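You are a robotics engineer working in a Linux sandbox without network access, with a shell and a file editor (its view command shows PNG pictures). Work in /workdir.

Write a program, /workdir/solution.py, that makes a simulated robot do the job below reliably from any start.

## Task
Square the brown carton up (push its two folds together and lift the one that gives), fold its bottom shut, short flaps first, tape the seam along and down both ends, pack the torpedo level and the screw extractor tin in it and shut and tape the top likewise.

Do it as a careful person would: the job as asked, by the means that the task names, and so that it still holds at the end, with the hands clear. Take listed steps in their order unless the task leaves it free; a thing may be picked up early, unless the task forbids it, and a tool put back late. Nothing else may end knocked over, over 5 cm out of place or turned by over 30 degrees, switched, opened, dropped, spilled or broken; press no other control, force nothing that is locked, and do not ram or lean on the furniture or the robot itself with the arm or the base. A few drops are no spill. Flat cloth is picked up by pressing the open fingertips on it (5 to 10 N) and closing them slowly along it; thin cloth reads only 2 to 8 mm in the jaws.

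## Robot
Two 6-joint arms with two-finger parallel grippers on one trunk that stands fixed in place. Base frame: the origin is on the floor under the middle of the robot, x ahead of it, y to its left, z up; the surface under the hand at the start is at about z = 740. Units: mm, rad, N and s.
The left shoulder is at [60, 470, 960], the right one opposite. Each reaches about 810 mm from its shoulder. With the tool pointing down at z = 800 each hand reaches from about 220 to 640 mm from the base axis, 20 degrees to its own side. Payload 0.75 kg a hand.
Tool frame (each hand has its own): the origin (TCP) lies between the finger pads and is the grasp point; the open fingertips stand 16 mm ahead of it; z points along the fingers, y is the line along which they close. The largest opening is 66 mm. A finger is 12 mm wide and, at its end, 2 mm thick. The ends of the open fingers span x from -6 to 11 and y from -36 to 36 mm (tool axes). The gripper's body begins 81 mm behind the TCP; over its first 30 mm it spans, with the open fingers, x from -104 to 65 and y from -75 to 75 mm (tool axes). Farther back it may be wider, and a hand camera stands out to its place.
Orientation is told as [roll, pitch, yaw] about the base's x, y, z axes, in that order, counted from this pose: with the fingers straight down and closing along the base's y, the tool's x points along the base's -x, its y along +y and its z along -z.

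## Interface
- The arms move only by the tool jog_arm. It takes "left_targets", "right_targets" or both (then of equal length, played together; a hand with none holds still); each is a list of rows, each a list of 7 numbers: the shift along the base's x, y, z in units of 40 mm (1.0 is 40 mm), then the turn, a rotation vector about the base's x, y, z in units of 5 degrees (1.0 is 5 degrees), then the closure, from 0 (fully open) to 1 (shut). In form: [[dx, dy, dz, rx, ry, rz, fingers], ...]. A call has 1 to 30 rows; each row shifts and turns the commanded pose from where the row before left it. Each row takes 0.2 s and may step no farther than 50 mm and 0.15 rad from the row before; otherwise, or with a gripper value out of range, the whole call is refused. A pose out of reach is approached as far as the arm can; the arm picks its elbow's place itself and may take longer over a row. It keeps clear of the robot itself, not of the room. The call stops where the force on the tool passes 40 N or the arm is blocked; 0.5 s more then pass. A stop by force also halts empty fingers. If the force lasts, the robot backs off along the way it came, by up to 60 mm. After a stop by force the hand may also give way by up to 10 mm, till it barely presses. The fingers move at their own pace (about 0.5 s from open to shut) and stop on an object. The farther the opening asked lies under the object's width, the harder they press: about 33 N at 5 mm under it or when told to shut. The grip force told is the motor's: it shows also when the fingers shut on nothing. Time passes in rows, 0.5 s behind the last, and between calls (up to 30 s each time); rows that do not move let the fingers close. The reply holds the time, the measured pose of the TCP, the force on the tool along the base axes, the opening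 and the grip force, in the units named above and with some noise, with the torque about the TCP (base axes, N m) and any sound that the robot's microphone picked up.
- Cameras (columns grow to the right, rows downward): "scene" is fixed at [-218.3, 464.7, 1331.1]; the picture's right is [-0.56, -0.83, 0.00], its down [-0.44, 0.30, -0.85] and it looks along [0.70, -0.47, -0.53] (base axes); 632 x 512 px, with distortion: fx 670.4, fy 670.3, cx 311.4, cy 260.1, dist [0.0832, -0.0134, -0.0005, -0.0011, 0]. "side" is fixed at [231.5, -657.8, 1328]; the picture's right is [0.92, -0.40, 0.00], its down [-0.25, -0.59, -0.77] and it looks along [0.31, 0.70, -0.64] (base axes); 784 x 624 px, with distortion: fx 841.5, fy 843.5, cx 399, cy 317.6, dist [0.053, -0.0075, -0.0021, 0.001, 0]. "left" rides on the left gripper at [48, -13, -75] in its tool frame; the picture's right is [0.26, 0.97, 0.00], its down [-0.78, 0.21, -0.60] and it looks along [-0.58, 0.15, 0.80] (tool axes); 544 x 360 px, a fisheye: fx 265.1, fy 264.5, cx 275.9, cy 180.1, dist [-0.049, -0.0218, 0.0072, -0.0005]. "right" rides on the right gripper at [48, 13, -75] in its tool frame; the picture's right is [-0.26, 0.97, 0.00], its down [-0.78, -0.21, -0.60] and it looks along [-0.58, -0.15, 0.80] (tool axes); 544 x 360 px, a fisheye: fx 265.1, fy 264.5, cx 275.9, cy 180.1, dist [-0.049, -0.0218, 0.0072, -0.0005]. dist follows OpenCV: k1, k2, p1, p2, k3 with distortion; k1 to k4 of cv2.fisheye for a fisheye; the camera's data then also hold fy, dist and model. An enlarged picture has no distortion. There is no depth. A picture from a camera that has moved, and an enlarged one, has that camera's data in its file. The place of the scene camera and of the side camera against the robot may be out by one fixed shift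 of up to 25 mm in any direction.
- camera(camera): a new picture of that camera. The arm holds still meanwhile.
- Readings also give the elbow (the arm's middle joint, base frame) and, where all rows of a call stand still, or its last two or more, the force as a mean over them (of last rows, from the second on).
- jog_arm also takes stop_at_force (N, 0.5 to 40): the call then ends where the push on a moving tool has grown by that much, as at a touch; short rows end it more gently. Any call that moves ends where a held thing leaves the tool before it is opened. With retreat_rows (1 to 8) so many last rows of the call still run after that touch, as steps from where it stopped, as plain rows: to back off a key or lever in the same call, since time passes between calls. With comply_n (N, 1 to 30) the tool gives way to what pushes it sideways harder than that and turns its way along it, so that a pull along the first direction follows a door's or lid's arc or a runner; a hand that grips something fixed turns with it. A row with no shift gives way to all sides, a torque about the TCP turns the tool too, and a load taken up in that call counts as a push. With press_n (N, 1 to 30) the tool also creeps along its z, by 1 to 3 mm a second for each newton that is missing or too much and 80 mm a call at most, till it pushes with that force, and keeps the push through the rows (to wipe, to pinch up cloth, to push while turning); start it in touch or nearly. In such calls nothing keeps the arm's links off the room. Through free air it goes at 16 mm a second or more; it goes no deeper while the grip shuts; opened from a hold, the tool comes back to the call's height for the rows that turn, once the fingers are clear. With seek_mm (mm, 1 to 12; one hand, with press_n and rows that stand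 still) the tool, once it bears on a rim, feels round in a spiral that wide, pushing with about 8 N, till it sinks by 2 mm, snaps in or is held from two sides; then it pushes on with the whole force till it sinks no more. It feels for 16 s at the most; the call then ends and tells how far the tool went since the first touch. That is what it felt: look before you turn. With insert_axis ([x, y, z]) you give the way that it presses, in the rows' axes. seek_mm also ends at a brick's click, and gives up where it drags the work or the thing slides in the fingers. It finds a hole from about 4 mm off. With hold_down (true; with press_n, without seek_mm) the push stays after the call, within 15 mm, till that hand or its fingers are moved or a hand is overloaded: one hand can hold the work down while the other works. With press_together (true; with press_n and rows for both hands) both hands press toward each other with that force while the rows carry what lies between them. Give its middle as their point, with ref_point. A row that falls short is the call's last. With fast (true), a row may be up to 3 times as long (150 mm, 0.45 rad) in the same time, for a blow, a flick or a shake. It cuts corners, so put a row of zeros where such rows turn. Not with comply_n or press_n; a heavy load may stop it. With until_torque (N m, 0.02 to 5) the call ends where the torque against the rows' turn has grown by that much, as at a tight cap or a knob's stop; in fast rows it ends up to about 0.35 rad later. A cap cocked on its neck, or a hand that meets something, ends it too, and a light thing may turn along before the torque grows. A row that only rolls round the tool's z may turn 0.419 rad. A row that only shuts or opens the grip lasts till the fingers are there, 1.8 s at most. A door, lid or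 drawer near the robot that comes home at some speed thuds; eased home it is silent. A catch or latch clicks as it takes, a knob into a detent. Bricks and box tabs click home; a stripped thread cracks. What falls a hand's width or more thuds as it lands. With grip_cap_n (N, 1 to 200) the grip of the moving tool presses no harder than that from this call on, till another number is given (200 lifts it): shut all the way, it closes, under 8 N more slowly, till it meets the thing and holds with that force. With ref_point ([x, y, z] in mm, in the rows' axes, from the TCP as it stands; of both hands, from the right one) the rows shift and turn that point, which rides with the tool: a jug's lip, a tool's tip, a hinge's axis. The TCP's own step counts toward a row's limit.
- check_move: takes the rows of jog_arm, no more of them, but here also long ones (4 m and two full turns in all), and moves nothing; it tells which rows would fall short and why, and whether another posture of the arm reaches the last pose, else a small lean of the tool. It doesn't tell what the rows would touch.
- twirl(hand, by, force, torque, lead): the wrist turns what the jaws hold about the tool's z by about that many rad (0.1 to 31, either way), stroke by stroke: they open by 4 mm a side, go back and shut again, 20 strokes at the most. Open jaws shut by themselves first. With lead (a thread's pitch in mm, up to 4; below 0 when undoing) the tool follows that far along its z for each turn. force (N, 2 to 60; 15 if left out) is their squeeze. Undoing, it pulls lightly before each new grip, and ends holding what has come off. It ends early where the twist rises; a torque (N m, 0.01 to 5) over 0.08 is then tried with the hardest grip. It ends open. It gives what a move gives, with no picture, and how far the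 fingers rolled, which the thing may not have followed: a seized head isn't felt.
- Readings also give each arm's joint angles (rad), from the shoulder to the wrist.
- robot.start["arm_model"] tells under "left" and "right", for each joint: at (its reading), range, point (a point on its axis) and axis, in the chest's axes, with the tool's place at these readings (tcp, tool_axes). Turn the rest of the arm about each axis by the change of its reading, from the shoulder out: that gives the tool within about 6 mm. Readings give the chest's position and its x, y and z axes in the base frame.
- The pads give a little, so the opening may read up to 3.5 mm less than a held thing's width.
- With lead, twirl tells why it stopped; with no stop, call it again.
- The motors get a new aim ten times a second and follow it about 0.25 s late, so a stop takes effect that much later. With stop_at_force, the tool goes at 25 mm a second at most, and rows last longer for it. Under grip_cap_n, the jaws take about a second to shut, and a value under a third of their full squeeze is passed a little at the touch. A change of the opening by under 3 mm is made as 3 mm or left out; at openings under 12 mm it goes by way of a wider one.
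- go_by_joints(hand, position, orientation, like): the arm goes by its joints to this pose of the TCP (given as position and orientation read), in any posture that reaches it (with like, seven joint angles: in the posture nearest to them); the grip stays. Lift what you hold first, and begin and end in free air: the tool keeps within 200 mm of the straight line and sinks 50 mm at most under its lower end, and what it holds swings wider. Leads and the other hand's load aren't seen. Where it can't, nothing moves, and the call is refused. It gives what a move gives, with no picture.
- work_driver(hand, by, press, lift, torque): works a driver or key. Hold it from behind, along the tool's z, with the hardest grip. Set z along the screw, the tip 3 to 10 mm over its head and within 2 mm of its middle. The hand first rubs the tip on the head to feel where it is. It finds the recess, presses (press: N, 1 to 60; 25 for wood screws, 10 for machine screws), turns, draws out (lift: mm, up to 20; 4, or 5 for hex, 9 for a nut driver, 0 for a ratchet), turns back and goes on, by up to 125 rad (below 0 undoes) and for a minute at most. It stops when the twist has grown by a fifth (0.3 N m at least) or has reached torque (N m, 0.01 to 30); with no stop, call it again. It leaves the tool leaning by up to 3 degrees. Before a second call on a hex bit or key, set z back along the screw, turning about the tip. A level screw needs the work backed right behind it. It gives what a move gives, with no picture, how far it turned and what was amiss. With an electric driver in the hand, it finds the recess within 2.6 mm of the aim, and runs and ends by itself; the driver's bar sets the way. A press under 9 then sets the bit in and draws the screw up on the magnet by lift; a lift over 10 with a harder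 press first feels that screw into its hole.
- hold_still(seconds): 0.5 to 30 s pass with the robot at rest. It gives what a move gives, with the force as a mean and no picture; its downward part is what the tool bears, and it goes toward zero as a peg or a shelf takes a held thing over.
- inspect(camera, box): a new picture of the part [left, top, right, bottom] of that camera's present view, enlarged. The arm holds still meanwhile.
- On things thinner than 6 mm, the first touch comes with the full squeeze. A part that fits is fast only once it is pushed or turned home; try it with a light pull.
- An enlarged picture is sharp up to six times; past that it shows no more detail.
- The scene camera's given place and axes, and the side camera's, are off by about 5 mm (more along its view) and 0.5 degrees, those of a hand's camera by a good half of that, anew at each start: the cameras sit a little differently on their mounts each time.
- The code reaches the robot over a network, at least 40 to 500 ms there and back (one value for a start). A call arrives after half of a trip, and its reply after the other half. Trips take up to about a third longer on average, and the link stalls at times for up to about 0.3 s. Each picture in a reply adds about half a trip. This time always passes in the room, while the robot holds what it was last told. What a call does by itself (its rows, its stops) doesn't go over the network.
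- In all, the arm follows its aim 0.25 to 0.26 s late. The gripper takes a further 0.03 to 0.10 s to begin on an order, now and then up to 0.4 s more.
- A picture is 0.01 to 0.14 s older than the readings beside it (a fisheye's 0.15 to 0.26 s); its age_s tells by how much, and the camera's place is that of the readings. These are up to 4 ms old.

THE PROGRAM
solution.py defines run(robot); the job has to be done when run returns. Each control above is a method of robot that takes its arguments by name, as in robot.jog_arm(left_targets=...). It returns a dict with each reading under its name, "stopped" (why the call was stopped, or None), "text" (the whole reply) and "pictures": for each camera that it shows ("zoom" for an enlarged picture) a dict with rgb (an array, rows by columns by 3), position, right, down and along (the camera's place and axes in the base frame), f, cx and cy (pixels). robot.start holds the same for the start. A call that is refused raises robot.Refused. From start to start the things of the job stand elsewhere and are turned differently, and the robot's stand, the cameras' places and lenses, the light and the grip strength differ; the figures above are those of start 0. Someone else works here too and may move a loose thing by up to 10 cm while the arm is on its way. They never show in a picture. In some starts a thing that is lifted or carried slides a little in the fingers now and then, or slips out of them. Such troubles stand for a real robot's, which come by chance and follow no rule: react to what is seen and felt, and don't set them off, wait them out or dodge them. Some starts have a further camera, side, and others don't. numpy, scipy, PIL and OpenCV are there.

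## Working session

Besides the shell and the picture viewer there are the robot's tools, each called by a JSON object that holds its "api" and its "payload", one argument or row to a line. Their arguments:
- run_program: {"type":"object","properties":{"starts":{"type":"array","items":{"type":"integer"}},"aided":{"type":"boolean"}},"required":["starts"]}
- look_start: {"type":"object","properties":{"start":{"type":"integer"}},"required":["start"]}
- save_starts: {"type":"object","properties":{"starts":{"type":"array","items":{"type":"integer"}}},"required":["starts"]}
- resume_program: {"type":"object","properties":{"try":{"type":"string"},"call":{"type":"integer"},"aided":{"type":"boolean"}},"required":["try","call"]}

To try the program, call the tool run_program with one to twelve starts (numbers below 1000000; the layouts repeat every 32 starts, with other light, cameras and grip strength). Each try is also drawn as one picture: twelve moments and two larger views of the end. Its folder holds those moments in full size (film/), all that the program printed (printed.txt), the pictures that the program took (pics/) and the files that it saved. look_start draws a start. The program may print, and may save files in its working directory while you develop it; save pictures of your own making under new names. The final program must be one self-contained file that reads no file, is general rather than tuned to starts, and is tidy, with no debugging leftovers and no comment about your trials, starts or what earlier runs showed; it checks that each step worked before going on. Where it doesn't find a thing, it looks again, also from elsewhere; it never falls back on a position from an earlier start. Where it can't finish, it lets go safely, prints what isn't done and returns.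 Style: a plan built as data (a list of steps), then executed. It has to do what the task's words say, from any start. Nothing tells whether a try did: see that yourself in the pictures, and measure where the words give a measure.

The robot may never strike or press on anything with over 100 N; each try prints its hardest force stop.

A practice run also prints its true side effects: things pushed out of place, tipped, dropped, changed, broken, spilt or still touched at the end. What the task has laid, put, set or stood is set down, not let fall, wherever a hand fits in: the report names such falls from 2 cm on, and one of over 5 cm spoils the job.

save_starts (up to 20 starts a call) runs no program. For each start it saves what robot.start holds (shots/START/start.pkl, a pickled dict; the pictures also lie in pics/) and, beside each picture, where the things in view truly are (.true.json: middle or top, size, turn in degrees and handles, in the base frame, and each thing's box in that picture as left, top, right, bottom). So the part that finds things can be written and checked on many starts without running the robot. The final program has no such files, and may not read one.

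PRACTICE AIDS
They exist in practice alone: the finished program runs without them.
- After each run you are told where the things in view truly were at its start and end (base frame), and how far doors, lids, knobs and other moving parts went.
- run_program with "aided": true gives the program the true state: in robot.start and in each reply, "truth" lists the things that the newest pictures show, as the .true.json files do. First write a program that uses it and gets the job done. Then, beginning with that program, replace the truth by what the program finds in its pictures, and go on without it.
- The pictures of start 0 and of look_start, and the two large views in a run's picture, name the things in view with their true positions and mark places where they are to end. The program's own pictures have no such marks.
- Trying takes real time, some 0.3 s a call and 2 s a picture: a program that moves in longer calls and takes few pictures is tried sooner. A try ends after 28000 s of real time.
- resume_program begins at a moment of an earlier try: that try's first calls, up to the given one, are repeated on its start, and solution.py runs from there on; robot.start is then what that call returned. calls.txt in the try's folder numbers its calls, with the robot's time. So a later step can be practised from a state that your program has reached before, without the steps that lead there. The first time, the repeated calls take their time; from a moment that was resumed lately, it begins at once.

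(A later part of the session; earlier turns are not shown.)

View /workdir/view/a.png

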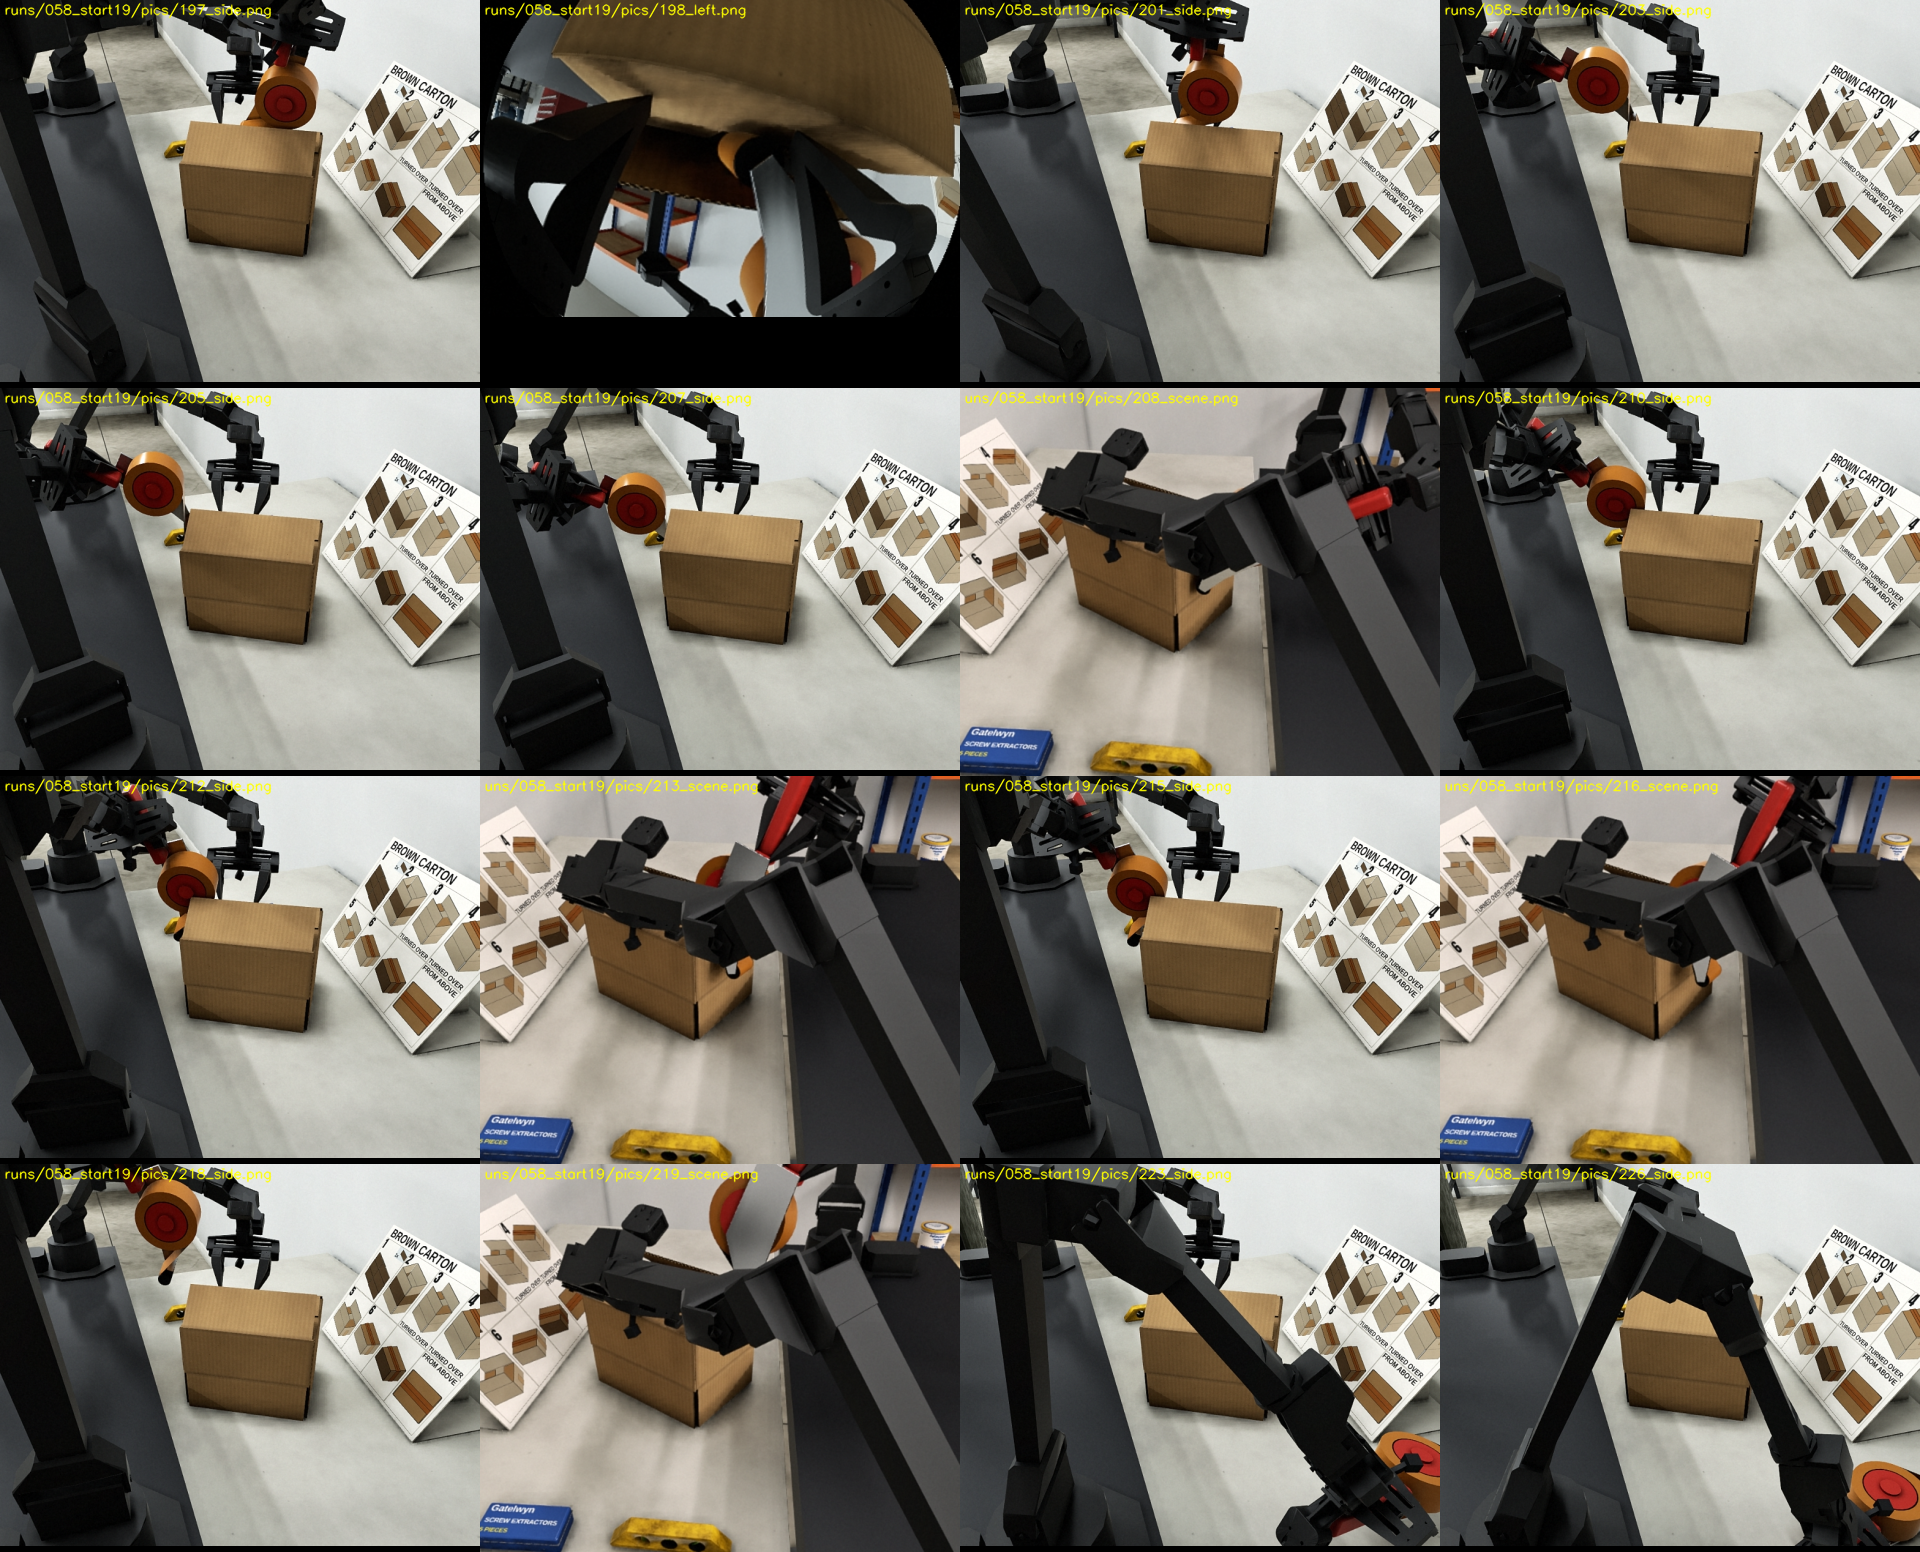

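```bash
cd /workdir && cat dev/core.py dev/sight.py
```

```text
from collections import namedtuple
from copy import copy
from itertools import product

import cv2
import numpy as np
from scipy.ndimage import map_coordinates
from scipy.optimize import least_squares
from scipy.spatial.transform import Rotation

# ---------------------------------------------------------------- geometry
# Poses are 4 x 4 matrices; lengths are in mm and angles in degrees unless noted.


def at(x=0.0, y=0.0, z=0.0):
    pose = np.eye(4)
    pose[:3, 3] = x, y, z
    return pose


def turn(rotvec):
    pose = np.eye(4)
    pose[:3, :3] = cv2.Rodrigues(np.asarray(rotvec, float))[0]
    return pose


def rx(angle):
    return turn([np.radians(angle), 0, 0])


def ry(angle):
    return turn([0, np.radians(angle), 0])


def rz(angle):
    return turn([0, 0, np.radians(angle)])


def inv(pose):
    return np.linalg.inv(pose)


def place(pose):
    return pose[:3, 3]


def heading(pose):
    return np.degrees(np.arctan2(pose[1, 0], pose[0, 0]))


def carry(pose, points):
    return np.asarray(points, float) @ pose[:3, :3].T + pose[:3, 3]


def between(a, b):
    """Shift and rotation vector (rad), in base axes, that lead from pose a to pose b."""
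    return place(b) - place(a), Rotation.from_matrix(b[:3, :3] @ a[:3, :3].T).as_rotvec()


def blend(a, b, part):
    shift, rotvec = between(a, b)
    pose = turn(rotvec * part) @ a
    pose[:3, 3] = place(a) + shift * part
    return pose


def sind(angle):
    return np.sin(np.radians(angle))


def cosd(angle):
    return np.cos(np.radians(angle))


def norm(vector):
    return float(np.linalg.norm(vector))


def wrap(angle, period=360.0):
    return (angle + period / 2) % period - period / 2


# ---------------------------------------------------------------- arms

HANDS = ("left", "right")
SIDE = {"left": 1, "right": -1}
TABLE = 740.0
DOWN = np.diag([-1.0, 1.0, -1.0, 1.0])
TIPS = at(z=-16)  # pose of the fingertips -> pose of the TCP
UPPER_ARM, ELBOW_OFFSET, FOREARM, WRIST = np.hypot(300, 60), np.arctan2(60, 300), 300.0, 199.7
REACH = 590.0  # shoulder to wrist
LIMITS = np.array([[-3.05, 3.05], [-1.81, 1.22], [0.04, 3.10], [-3.05, 3.05], [-1.83, 2.19], [-3.05, 3.05]])
FRICTION = np.array([0.003, 0.014, 0.0083, 0, 0, 0])  # rad by which each joint trails its aim
STIFFNESS = np.array([150e3, 160e3, 230e3, 120e3, 120e3, 120e3])  # N mm / rad


def shoulder(hand):
    return np.array([60.0, 470.0 * SIDE[hand], 960.0])


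def stretch(hand, pose):
    return norm(carry(pose, [0, 0, -WRIST]) - shoulder(hand))


def joints_for(hand, pose, bend=1):
    """The six joint angles (rad) for a TCP pose; the sign of `bend` tells which way the wrist is bent."""
    wrist = carry(pose, [0, 0, -WRIST]) - shoulder(hand)
    span = np.clip(norm(wrist), 20.0, UPPER_ARM + FOREARM - 0.5)
    swing = np.arctan2(wrist[1], wrist[0])
    lift = (np.pi / 2 - np.arctan2(wrist[2], np.hypot(*wrist[:2]))
            - np.arccos((UPPER_ARM ** 2 + span ** 2 - FOREARM ** 2) / (2 * UPPER_ARM * span)))
    elbow = np.pi - np.arccos((UPPER_ARM ** 2 + FOREARM ** 2 - span ** 2) / (2 * UPPER_ARM * FOREARM))
    m = (turn([0, np.pi / 2 - lift - elbow, 0]) @ turn([0, 0, -swing]) @ pose @ ry(-90))[:3, :3]
    roll, pitch, spin = np.arctan2(m[1, 0], -m[2, 0]), np.arccos(np.clip(m[0, 0], -1, 1)), np.arctan2(m[0, 1], m[0, 2])
    sign, half = -SIDE[hand], np.pi * (bend < 0)
    return np.array([sign * swing, lift - ELBOW_OFFSET, elbow + ELBOW_OFFSET,
                     wrap(sign * roll + half, 2 * np.pi), pitch * np.cos(half), wrap(sign * spin + half, 2 * np.pi)])


def links(hand, q):
    """Elbow, wrist and TCP pose for six joint angles."""
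    sign = -SIDE[hand]
    base = at(*shoulder(hand)) @ turn([0, 0, sign * q[0]])
    elbow = base @ turn([0, q[1] + ELBOW_OFFSET, 0]) @ at(z=UPPER_ARM)
    wrist = elbow @ turn([0, q[2] - ELBOW_OFFSET - np.pi / 2, 0]) @ at(x=FOREARM)
    tool = wrist @ turn([sign * q[3], 0, 0]) @ turn([0, q[4], 0]) @ turn([sign * q[5], 0, 0]) @ ry(90) @ at(z=WRIST)
    return place(elbow), place(wrist), tool


def give(hand, q, force):
    """How far the joints' aims have to lie ahead for the hand to push with this force."""
    if not np.any(force):
        return np.zeros(6)
    tcp = place(links(hand, q)[2])
    return np.array([(place(links(hand, q + nudge)[2]) - tcp) @ force / 1e-4 for nudge in np.eye(6) * 1e-4]) / STIFFNESS


def slack(q):
    return float(np.minimum(q - LIMITS[:, 0], LIMITS[:, 1] - q).min())


class Trouble(Exception):
    """A step did not work."""


class Arms:
    """Moves the hands along paths and makes up for the friction of the soft joints."""

    def __init__(self, robot):
        self.robot = robot
        self.reply = robot.start
        self.errors = {hand: np.zeros(12) for hand in HANDS}  # of the six joints' readings and of the camera's mount
        self.aim = {hand: self.pose(hand) for hand in HANDS}
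        self.lead = {hand: np.zeros(6) for hand in HANDS}
        self.push = {hand: np.zeros(3) for hand in HANDS}
        self.grip = {hand: float(self.width(hand) < 60) for hand in HANDS}

    def pose(self, hand):
        pose = turn(Rotation.from_euler("xyz", self.reply[hand + "_orientation"]).as_rotvec()) @ DOWN
        pose[:3, 3] = self.reply[hand + "_position"]
        q = self.joints(hand)
        return links(hand, q + np.radians(self.errors[hand][:6]))[2] @ inv(links(hand, q)[2]) @ pose

    def joints(self, hand):
        return np.delete(self.reply[hand + "_joint angles"], 2)

    def width(self, hand):
        return self.reply[hand + "_width"]

    def lag(self, hand):
        """How far the hand is held back from its aim; it pushes with about 1 N for each mm."""
        return place(self.aim[hand]) - place(self.pose(hand))

    def rows(self, hand, poses, grips, pushes):
        bend, zero = self.joints(hand)[4], np.radians(self.errors[hand][:6])
        q = joints_for(hand, self.aim[hand], bend) - zero
        sent = links(hand, q + self.lead[hand] + give(hand, q, self.push[hand]))[2]
        rows = []
        for pose, grip, push in zip(poses, grips, pushes):
            beyond = stretch(hand, pose) - REACH
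            if beyond > 0:
                pose = at(*(shoulder(hand) - carry(pose, [0, 0, -WRIST])) * beyond / (beyond + REACH)) @ pose
            before, q = q, joints_for(hand, pose, bend) - zero
            self.watch(hand, beyond, q, before)
            self.lead[hand] = np.clip(self.lead[hand] + 5 * (q - before), -FRICTION, FRICTION)
            target = links(hand, q + self.lead[hand] + give(hand, q, push))[2]
            shift, rotvec = between(sent, target)
            part = min(1.0, 49 / max(norm(shift), 1e-6), 0.147 / max(norm(rotvec), 1e-6))
            sent = blend(sent, target, part)
            rows.append([float(v) for v in (*shift * part / 40, *np.degrees(rotvec * part) / 5, grip)])
            self.aim[hand] = pose
        self.grip[hand], self.push[hand] = grips[-1], pushes[-1]
        return rows

    def watch(self, hand, beyond, q, before):
        pass

    def move(self, paths, step=25.0, grip=None, push=None, touch=(), rest=0, **options):
        """Play equally long lists of poses, one list a hand, with `step` mm a row at most.

        `grip` is the closure to reach along the way. Hands named in `touch` end against something and keep
        their push. Tells whether the rows ran to their end."""
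        paths = {hand: [self.aim[hand], *(path if isinstance(path, list) else [path])] for hand, path in paths.items()}
        poses = {hand: [] for hand in paths}
        for i in range(len(next(iter(paths.values()))) - 1):
            legs = [between(path[i], path[i + 1]) for path in paths.values()]
            count = int(np.ceil(max(max(norm(s) / step, norm(r) / min(0.115, step / 150), 0.1) for s, r in legs)))
            for hand, path in paths.items():
                poses[hand] += [blend(path[i], path[i + 1], (k + 1) / count) for k in range(count)]
        rows = {}
        for hand, path in poses.items():
            end = self.grip[hand] if grip is None else grip[hand] if isinstance(grip, dict) else grip
            force = np.asarray((push or {}).get(hand, np.zeros(3)), float)
            grips = list(np.linspace(self.grip[hand], end, len(path) + 1)[1:]) + [end] * rest
            path = path + path[-1:] * rest
            pushes = [self.push[hand] + (force - self.push[hand]) * min(1, (k + 1) / min(4, len(path))) for k in range(len(path))]
            rows[hand] = self.rows(hand, path, grips, pushes)
        done = True
        for first in range(0, len(next(iter(rows.values()))), 30):
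            self.reply = self.robot.jog_arm(**{hand + "_targets": r[first:first + 30] for hand, r in rows.items()}, **options)
            if self.reply["stopped"] or "out of reach" in self.reply["text"]:
                done = False
                break
        for hand in paths:
            if not done:
                self.lead[hand], self.push[hand] = np.zeros(6), np.zeros(3)
            if not done or not (hand in touch or self.push[hand].any()):
                self.aim[hand] = self.pose(hand)
        return done

    def settle(self, targets, within=2.5, tries=2):
        """Creep the hands onto their targets in free air."""
        for _ in range(tries):
            off = {hand: pose for hand, pose in targets.items() if norm(between(self.pose(hand), pose)[0]) > within}
            if off:
                self.move(off, step=10)

    def swing(self, targets, **options):
        """Go to the targets with the joints turning evenly."""
        ends = {}
        for hand, pose in targets.items():
            bend = self.joints(hand)[4]
            ends[hand] = joints_for(hand, self.aim[hand], bend), joints_for(hand, pose, bend)
        count = 1
        while True:
            paths = {hand: [links(hand, a + (b - a) * k / count)[2] for k in range(count + 1)] for hand, (a, b) in ends.items()}
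            legs = [between(a, b) for path in paths.values() for a, b in zip(path, path[1:])]
            if all(norm(s) < 38 and norm(r) < 0.11 for s, r in legs):
                return self.move({hand: path[1:] for hand, path in paths.items()}, step=40, **options)
            count += 1

    def fingers(self, hand, grip, touch=(), **options):
        self.move({hand: self.aim[hand]}, grip=grip, touch=touch, rest=2, **options)
        return self.width(hand)

    def picture(self, camera):
        reply = self.robot.camera(camera=camera)
        self.reply = {**self.reply, **reply}
        return reply["pictures"][camera]

    def view(self, hand):
        view = View(self.picture(hand))
        view.hand, view.joints = hand, self.joints(hand)
        view.mount = inv(links(hand, view.joints)[2]) @ view.pose
        view.pose = view.corrected(self.errors[hand])
        return view


# ---------------------------------------------------------------- seeing


class View:
    """One picture with its lens and the camera's pose (columns: right, down, along, position)."""

    def __init__(self, picture):
        self.rgb = np.asarray(picture["rgb"], np.float32)
        self.pose = np.eye(4)
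        self.pose[:3] = np.column_stack([picture[key] for key in ("right", "down", "along", "position")])
        self.pose[:3, :3] = Rotation.from_matrix(self.pose[:3, :3]).as_matrix()
        self.focal = np.array([picture["f"], picture.get("fy", picture["f"])])
        self.centre = np.array([picture["cx"], picture["cy"]])
        self.fisheye = picture.get("model") == "fisheye"
        self.dist = np.asarray(picture.get("dist", np.zeros(5)), float)
        smooth = cv2.GaussianBlur(self.rgb, (0, 0), 2)
        bright = smooth.min(axis=2)
        plain = (bright > 0.6 * np.percentile(bright, 95)) & (np.ptp(smooth, axis=2) < 0.3 * bright) & (smooth.max(axis=2) < 250)
        white = np.median(smooth[plain], axis=0) if plain.sum() > 500 else np.full(3, 170.0)
        self.rgb = self.rgb / white.astype(np.float32)
        smooth = cv2.GaussianBlur(self.rgb, (0, 0), 1)
        black = (smooth.max(axis=2) < 0.2) & (np.ptp(smooth, axis=2) < 0.07)
        black = cv2.morphologyEx(black.astype(np.uint8), cv2.MORPH_OPEN, np.ones((7, 7), np.uint8))
        self.hidden = cv2.dilate(black, np.ones((7, 7), np.uint8)).astype(np.float32)

    def corrected(self, errors):
        """Where a hand's camera truly was, given the errors of the joints' readings and of its mount."""
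        return nudged(links(self.hand, self.joints + np.radians(errors[:6]))[2] @ self.mount, errors[6:])

    def pixels(self, points, pose=None):
        pose = self.pose if pose is None else pose
        local = (np.asarray(points, float) - place(pose)) @ pose[:3, :3]
        k = self.dist
        if self.fisheye:
            radius = np.hypot(local[..., :1], local[..., 1:2]) + 1e-9
            angle = np.minimum(np.arctan2(radius, local[..., 2:]), 1.5)
            flat = local[..., :2] / radius * angle * np.polyval([*k[::-1], 1], angle ** 2)
        else:
            flat = local[..., :2] / np.maximum(local[..., 2:], 1.0)
            square = np.minimum((flat ** 2).sum(axis=-1, keepdims=True), 1.5)
            flat = flat * (np.polyval([k[4], k[1], k[0], 1], square) + 2 * flat @ k[[3, 2], None]) + square * k[[3, 2]]
        return flat * self.focal + self.centre

    def rays(self, pixels):
        """Directions, in the camera's axes, in which a hand's camera sees these pixels."""
        flat = (np.asarray(pixels, float) - self.centre) / self.focal
        angle = radius = np.linalg.norm(flat, axis=-1, keepdims=True) + 1e-9
        for _ in range(8):
            angle = radius / np.polyval([*self.dist[::-1], 1], angle ** 2)
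        return np.concatenate([flat / radius * np.sin(angle), np.cos(angle)], axis=-1)

    def sample(self, image, pixels, outside=np.nan):
        values = map_coordinates(image, [pixels[..., 1].ravel(), pixels[..., 0].ravel()], order=1, cval=outside)
        return values.reshape(pixels.shape[:-1])

    def tint(self, colour):
        """A mix of the colours that is zero on everything grey."""
        mix = cv2.GaussianBlur(self.rgb @ np.asarray(colour.mix, np.float32), (0, 0), 0.7)
        return colour.most * np.tanh(mix / colour.most)

    def mask(self, colour):
        """1 where the picture has this colour (a range of hues, least saturation), -1 where not, 0 on the robot."""
        hue, saturation, value = cv2.split(cv2.cvtColor(cv2.GaussianBlur(self.rgb, (0, 0), 0.8), cv2.COLOR_RGB2HSV))
        has = (np.abs(wrap(hue - colour.hue)) < colour.within) & (saturation > colour.saturation) & (value > 0.12)
        return np.where(has, 1.0, self.hidden - 1).astype(np.float32)


Colour = namedtuple("Colour", "hue within saturation mix most")
BROWN = Colour(31, 11, 0.3, (1, 0, -1), 1.0)
YELLOW = Colour(48, 9, 0.55, (-0.6, 1.6, -1), 0.25)
BLUE = Colour(222, 25, 0.35, (-1, 0, 1), 0.2)
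RED = Colour(0, 13, 0.5, (1, 0, -1), 0.5)
CELL = 4.0  # of the map of the table
MAP = np.stack(np.meshgrid(np.arange(100, 860, CELL), np.arange(-860, 640, CELL), indexing="ij"), axis=-1)


def search(views, colour, size, height, yaws):
    """Where on the table a rectangle of this colour, size and height matches best: x, y, yaw and a score up to 1."""
    points = np.dstack([MAP, np.full(MAP.shape[:2], TABLE + height)])
    votes = np.array([view.sample(view.mask(colour), view.pixels(points), 0.0) for view in views])
    votes = (votes.sum(axis=0) / np.maximum(np.abs(votes).sum(axis=0), 1)).astype(np.float32)
    span = np.arange(-(norm(size) / 2 + 24) // CELL, (norm(size) / 2 + 24) // CELL + 2) * CELL
    grid, best = np.stack(np.meshgrid(span, span, indexing="ij"), axis=-1), (0.0, 0.0, 0.0, -1.0)
    for yaw in yaws:
        beyond = (np.abs(grid @ rz(yaw)[:2, :2]) - np.array(size) / 2).max(axis=2)
        inside, around = beyond < 0, (beyond > 0) & (beyond < 24)
        scores = cv2.filter2D(votes, -1, (inside / inside.sum() - around / around.sum()) / 2, borderType=cv2.BORDER_CONSTANT)
        if scores.max() > best[3]:
            best = (*MAP[np.unravel_index(scores.argmax(), scores.shape)], yaw, float(scores.max()))
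    return best


def mount_error(views):
    """How far a hand's camera sits from its told place, by the corners of the open fingertips in its pictures."""
    view, bright, rays = views[0], np.percentile([view.rgb.max(axis=2) for view in views], 70, axis=0), []
    for side in (-1, 1):
        origin = (view.pixels(FINGER_CORNER + [0, 33 * side, 0], view.mount) - 25).astype(int)
        patch = cv2.getRectSubPix(bright.astype(np.float32), (50, 50), tuple(origin + 24.5))
        patch = cv2.resize(patch, None, fx=6, fy=6, interpolation=cv2.INTER_CUBIC)
        regions = cv2.connectedComponents((patch < 0.5 * np.percentile(patch, 75) + 0.05).astype(np.uint8))[1]
        finger = np.argwhere(regions == np.bincount(regions[regions > 0], minlength=2).argmax())[:, ::-1] / 6 - 5 / 12 + origin
        rays.append(view.mount[:3, :3] @ view.rays(finger[np.argmax(finger @ [-0.35 * side, -1])]))
    ranges = np.linalg.lstsq(np.column_stack([-rays[0], rays[1]]), [0, 66, 0], rcond=None)[0]
    error = (FINGER_CORNER - place(view.mount) - ranges @ rays / 2) @ view.mount[:3, :3]
    return error if norm(error) < 14 else np.zeros(3)


FINGER_CORNER = np.array([9.7, 0.0, 15.8])


def pierced(eye, points, faces, short=0.0):
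    """Whether the rays from the eye through the points meet a face; `short`: only that far in front of the point."""
    rays = points - eye
    normal = np.cross(faces[:, 2] - faces[:, 0], faces[:, 3] - faces[:, 1])
    depth = np.einsum("fk,fk->f", faces[:, 0] - eye, normal) / (rays @ normal.T + 1e-9)
    fans = np.cross(faces - eye, np.roll(faces, -1, axis=1) - eye)
    inside = (np.einsum("nk,fsk->nfs", rays, fans) <= 0).all(axis=2) & (depth > 0)
    if short:
        inside &= depth < 1 - short / np.linalg.norm(rays, axis=1, keepdims=True)
    return inside.any(axis=1)


class Outline:
    """Points on the edges that a view shows of a shape (an array of four-cornered faces, turning left from outside)."""

    def __init__(self, view, faces, spacing=8.0):
        eye = place(view.pose)
        normal = np.cross(faces[:, 2] - faces[:, 0], faces[:, 3] - faces[:, 1])
        normal /= np.linalg.norm(normal, axis=1, keepdims=True)
        toward = eye - faces.mean(axis=1)
        front = np.einsum("fk,fk->f", toward, normal) > 0.03 * np.linalg.norm(toward, axis=1)
        sides = np.roll(faces, -1, axis=1) - faces
        counts = np.round(np.linalg.norm(sides, axis=2) / spacing).astype(int) * front[:, None]
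        self.face, self.side = np.divmod(np.repeat(np.arange(counts.size), counts.ravel()), 4)
        self.part = np.concatenate([(np.arange(n) + 0.5) / max(n, 1) for n in counts.ravel()])[:, None]
        points, along = self.points(faces), sides[self.face, self.side]
        along /= np.linalg.norm(along, axis=1, keepdims=True)
        outward = np.cross(along, eye - points)
        outward *= np.linalg.norm(eye - points, axis=1, keepdims=True) / np.linalg.norm(outward, axis=1, keepdims=True) / view.focal[0]
        pixels = view.pixels(points)
        run = view.pixels(points + along) - pixels
        self.across = np.column_stack([-run[:, 1], run[:, 0]]) / (np.linalg.norm(run, axis=1, keepdims=True) + 1e-9)
        self.free = ~(pierced(eye, points + 3 * outward, faces[front]) | pierced(eye, points + 6 * outward, faces[front]))
        keep = ~pierced(eye, points, faces[front], short=2.0) & (view.sample(view.hidden, pixels, 1.0) < 0.5)
        for name in ("face", "side", "part", "across", "free"):
            setattr(self, name, getattr(self, name)[keep])

    def points(self, faces):
        return faces[self.face, self.side] * (1 - self.part) + faces[self.face, (self.side + 1) % 4] * self.part


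def find_edges(view, tint, pixels, across, free, reach):
    """For each point, how far along `across` the picture has its edge, and how clear that edge is (0 to 1)."""
    steps = np.arange(-reach - 1.5, reach + 2, 0.5)
    lines = pixels[:, None] + steps[:, None] * across[:, None]
    along = across[:, None, ::-1] * [1.5, -1.5]
    values = sum(view.sample(tint, lines + side * along) for side in (-1, 0, 1)) / 3
    values[view.sample(view.hidden, lines, 1.0) > 0.5] = np.nan
    drop = np.nan_to_num(values[:, :-4] - values[:, 4:])
    drop = np.where(free[:, None], drop, np.abs(drop))
    steps = steps[2:-2]
    peaks = (drop[:, 1:-1] >= drop[:, :-2]) & (drop[:, 1:-1] >= drop[:, 2:]) & (drop[:, :-2] != 0) & (drop[:, 2:] != 0)
    best = 1 + np.argmax(peaks * drop[:, 1:-1] * np.exp(-(steps[1:-1] / (1.5 * reach)) ** 2), axis=1)
    rows = np.arange(len(best))
    before, top, after = (drop[rows, best + k] for k in (-1, 0, 1))
    offset = steps[best] + np.clip(0.25 * (after - before) / np.maximum(2 * top - before - after, 1e-6), -0.25, 0.25)
    return offset, np.clip((top - 0.02) / 0.05, 0, 1) * peaks[rows, best - 1]


def nudged(pose, change):
    """The pose shifted (mm) and turned (degrees) along its own axes."""
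    return pose @ at(*change[:3]) @ turn(np.radians(change[3:]))


def fit(views, shape, guess, spread, colour, cameras=None, loose=(1, 1, 1, 0.25, 0.25, 0.25), reaches=(10, 10, 6, 4, 3, 3), inner=0.0):
    """Fit shape(values) to the edges in the views.

    `spread` tells how far each value may lie from the guess and `loose` the same for the six numbers of each
    camera's pose. cameras(values) gives these poses if they depend on the values. `inner` is the weight of the
    edges that lie within the outline."""
    size = len(guess)
    prior = np.concatenate([guess, np.zeros(6 * len(views))])
    stiff = 1 / np.concatenate([spread, np.tile(loose, len(views))]) ** 2
    state, given = prior.copy(), [view.pose for view in views]
    cameras = cameras or (lambda values: given)
    tints = [view.tint(colour) for view in views]
    views = [copy(view) for view in views]
    for reach in reaches:
        faces, poses = shape(state[:size]), cameras(state[:size])
        others = [(shape(state[:size] + nudge), cameras(state[:size] + nudge)) for nudge in 0.01 * np.eye(size)]
        slopes, offsets, weights, frees = [], [], [], []
        for i, view in enumerate(views):
            own = slice(size + 6 * i, size + 6 * i + 6)
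            view.pose = nudged(poses[i], state[own])
            outline = Outline(view, faces)
            points = outline.points(faces)
            pixels = view.pixels(points)
            play = inv(poses[i]) @ view.pose
            moved = [view.pixels(outline.points(other), other_poses[i] @ play) for other, other_poses in others]
            moved += [view.pixels(points, nudged(poses[i], state[own] + nudge)) for nudge in 0.01 * np.eye(6)]
            slope = np.zeros((len(points), len(state)))
            slope[:, np.r_[:size, own]] = np.einsum("pnk,nk->np", np.array(moved) - pixels, outline.across) / 0.01
            offset, clear = find_edges(view, tints[i], pixels, outline.across, outline.free, reach)
            slopes.append(slope), offsets.append(offset), frees.append(outline.free)
            weights.append(clear * np.where(outline.free, 1.0, inner))
        slope, offset, weight, free = (np.concatenate(part) for part in (slopes, offsets, weights, frees))
        change = np.zeros(len(state))
        for scale in (reach, reach / 2, reach / 4, reach / 4):
            trust = weight / (1 + ((offset - slope @ change) / scale) ** 2) ** 2 / 4
            sureness = slope.T @ (slope * trust[:, None]) + np.diag(stiff)
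            change = np.linalg.solve(sureness, slope.T @ (trust * offset) + stiff * (prior - state))
        state += change
    agree = np.split((np.abs(offset - slope @ change) < 1.5) & (weight > 0.3) & free, np.cumsum([len(f) for f in frees])[:-1])
    shares = np.array([part.sum() / max(f.sum(), 1) for part, f in zip(agree, frees)])
    count = sum(part.sum() for part in agree)
    return Fit(state[:size], np.sqrt(np.diag(inv(sureness)))[:size], count / max(free.sum(), 1), shares, int(count))


Fit = namedtuple("Fit", "values doubt share shares count")

# ---------------------------------------------------------------- shapes

CARD = 3.7  # thickness
LENGTH, WIDTH, FLAP = 240.0, 170.0, 87.0
HINGE_LONG, HINGE_SHORT = 50.5, 46.8  # from the middle of the walls


def sheet(corner, along, up):
    """The two faces of a piece of card."""
    face = corner + np.array([0 * up, along, along + up, up])
    half = np.cross(along, up) / norm(along) / norm(up) * CARD / 2
    return [face + half, (face - half)[::-1]]


def carton_shape(pose, skew=0.0, upper=(0, 0, 0, 0), lower=(0, 0, 0, 0)):
    """The carton about its middle, the walls along z; flap angles go near, right, far, left."""
    end, side, up = WIDTH * np.array([cosd(skew), -sind(skew), 0]), np.array([0, LENGTH, 0]), np.array([0, 0, 1.0])
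    corners = np.array([side, 0 * side, end, end + side]) - (end + side) / 2
    faces = []
    for i in range(4):
        run = corners[(i + 1) % 4] - corners[i]
        along = run / norm(run)
        out = np.cross(along, up)
        corner, hinge, slot = corners[i] + out * CARD / 2, (HINGE_LONG, HINGE_SHORT)[i % 2], (0.0, 2.5)[i % 2]
        faces += sheet(corner - along * CARD / 2 - up * hinge, run + along * CARD, 2 * hinge * up)
        for sign, angle in ((1, upper[i]), (-1, lower[i])):
            faces += sheet(corner + along * slot + sign * hinge * up, run - 2 * along * slot, FLAP * (sign * up * cosd(angle) - out * sind(angle)))
    return carry(pose, faces)


def lying_shape(x, y, yaw, skew):
    """The carton with its front wall on the table; x and y are that wall's middle."""
    return carton_shape(at(x, y, TABLE + CARD) @ rz(yaw) @ at(0, -WIDTH / 2 * sind(skew), WIDTH / 2 * cosd(skew)) @ ry(-90), skew)


def prism(ring, low, high):
    """The faces of an upright prism over a convex ring of an even number of corners."""
    floor, roof = (np.column_stack([ring, np.full(len(ring), z)]) for z in (low, high))
    faces = [[floor[i - 1], floor[i], roof[i], roof[i - 1]] for i in range(len(ring))]
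    for i in range(len(ring) // 2 - 1):
        corners = [i, i + 1, -i - 2, -i - 1]
        faces += [roof[corners], floor[corners[::-1]]]
    return np.array(faces)


def oblong(length, width, cut=0.0):
    corners = np.array([[1, 1], [-1, 1], [-1, -1], [1, -1]]) * [length / 2, width / 2]
    if not cut:
        return corners
    return np.array([corner + cut * (other - corner) / norm(other - corner)
                     for i, corner in enumerate(corners) for other in (corners[i - 1], corners[i - 3])])


def disc(radius):
    return radius * np.column_stack([cosd(np.arange(0, 360, 22.5)), sind(np.arange(0, 360, 22.5))])


# `mark` is the length, width and height of the patch of colour by which a thing is first found.
Thing = namedtuple("Thing", "name colour mark length forms")
# One way in which a thing can lie: its shape, its width between the fingers and its frame as seen from the mark.
Form = namedtuple("Form", "shape width origin")
Sighting = namedtuple("Sighting", "pose form")
TRAPEZOID = prism([[79.5, -18.5], [79.5, -5.5], [50, 18.5], [-50, 18.5], [-79.5, -5.5], [-79.5, -18.5]], -11, 11)
LEVEL = Thing("torpedo level", YELLOW, (150, 30, 20), 159,
              [Form(carry(at(z=18.5) @ rx(90), TRAPEZOID), 22, at()), Form(carry(at(z=11), TRAPEZOID), 37, at()),
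               Form(carry(at(z=11), TRAPEZOID), 37, rz(180))])
TIN = Thing("screw extractor tin", BLUE, (110, 56, 20), 110, [Form(prism(oblong(110, 52, 4), 0, 30), 52, at())])
# The gun's frame lies in its roller: x points from the handle to the roller, y to the side with the roll, z along the roller.
GUN_SHAPE = np.concatenate([prism(oblong(129, 22) + [-229.5, 32], -14, 14), prism(disc(54.5) + [-104, 59.3], -24, 24)])
GUN = Thing("tape gun", RED, (130, 30, 35), 295,
            [Form(carry(at(z=29), GUN_SHAPE), 22, rz(angle) @ at(229.5, -32)) for angle in (0, 180)])


def find(views, thing):
    """Where and how a thing lies on the table, or None if the views don't show it."""
    x, y, yaw, score = search(views, thing.colour, thing.mark[:2], thing.mark[2], range(-90, 90, 6))
    best, most = None, 0
    for form in thing.forms if score > 0.25 else ():
        rough = at(x, y, TABLE) @ rz(yaw) @ form.origin
        found = fit(views, lambda values: carry(rough @ at(*values[:2]) @ rz(values[2]), form.shape),
                    np.zeros(3), [20, 20, 10], thing.colour, reaches=(20, 14, 9, 6, 4, 3, 3))
        merit = found.share * np.sqrt(found.count) * (1.1 if form is thing.forms[0] else 1)
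        if found.share > 0.5 and found.count > 15 and merit > most:
            best, most = Sighting(rough @ at(*found.values[:2]) @ rz(found.values[2]), form), merit
    return best
```

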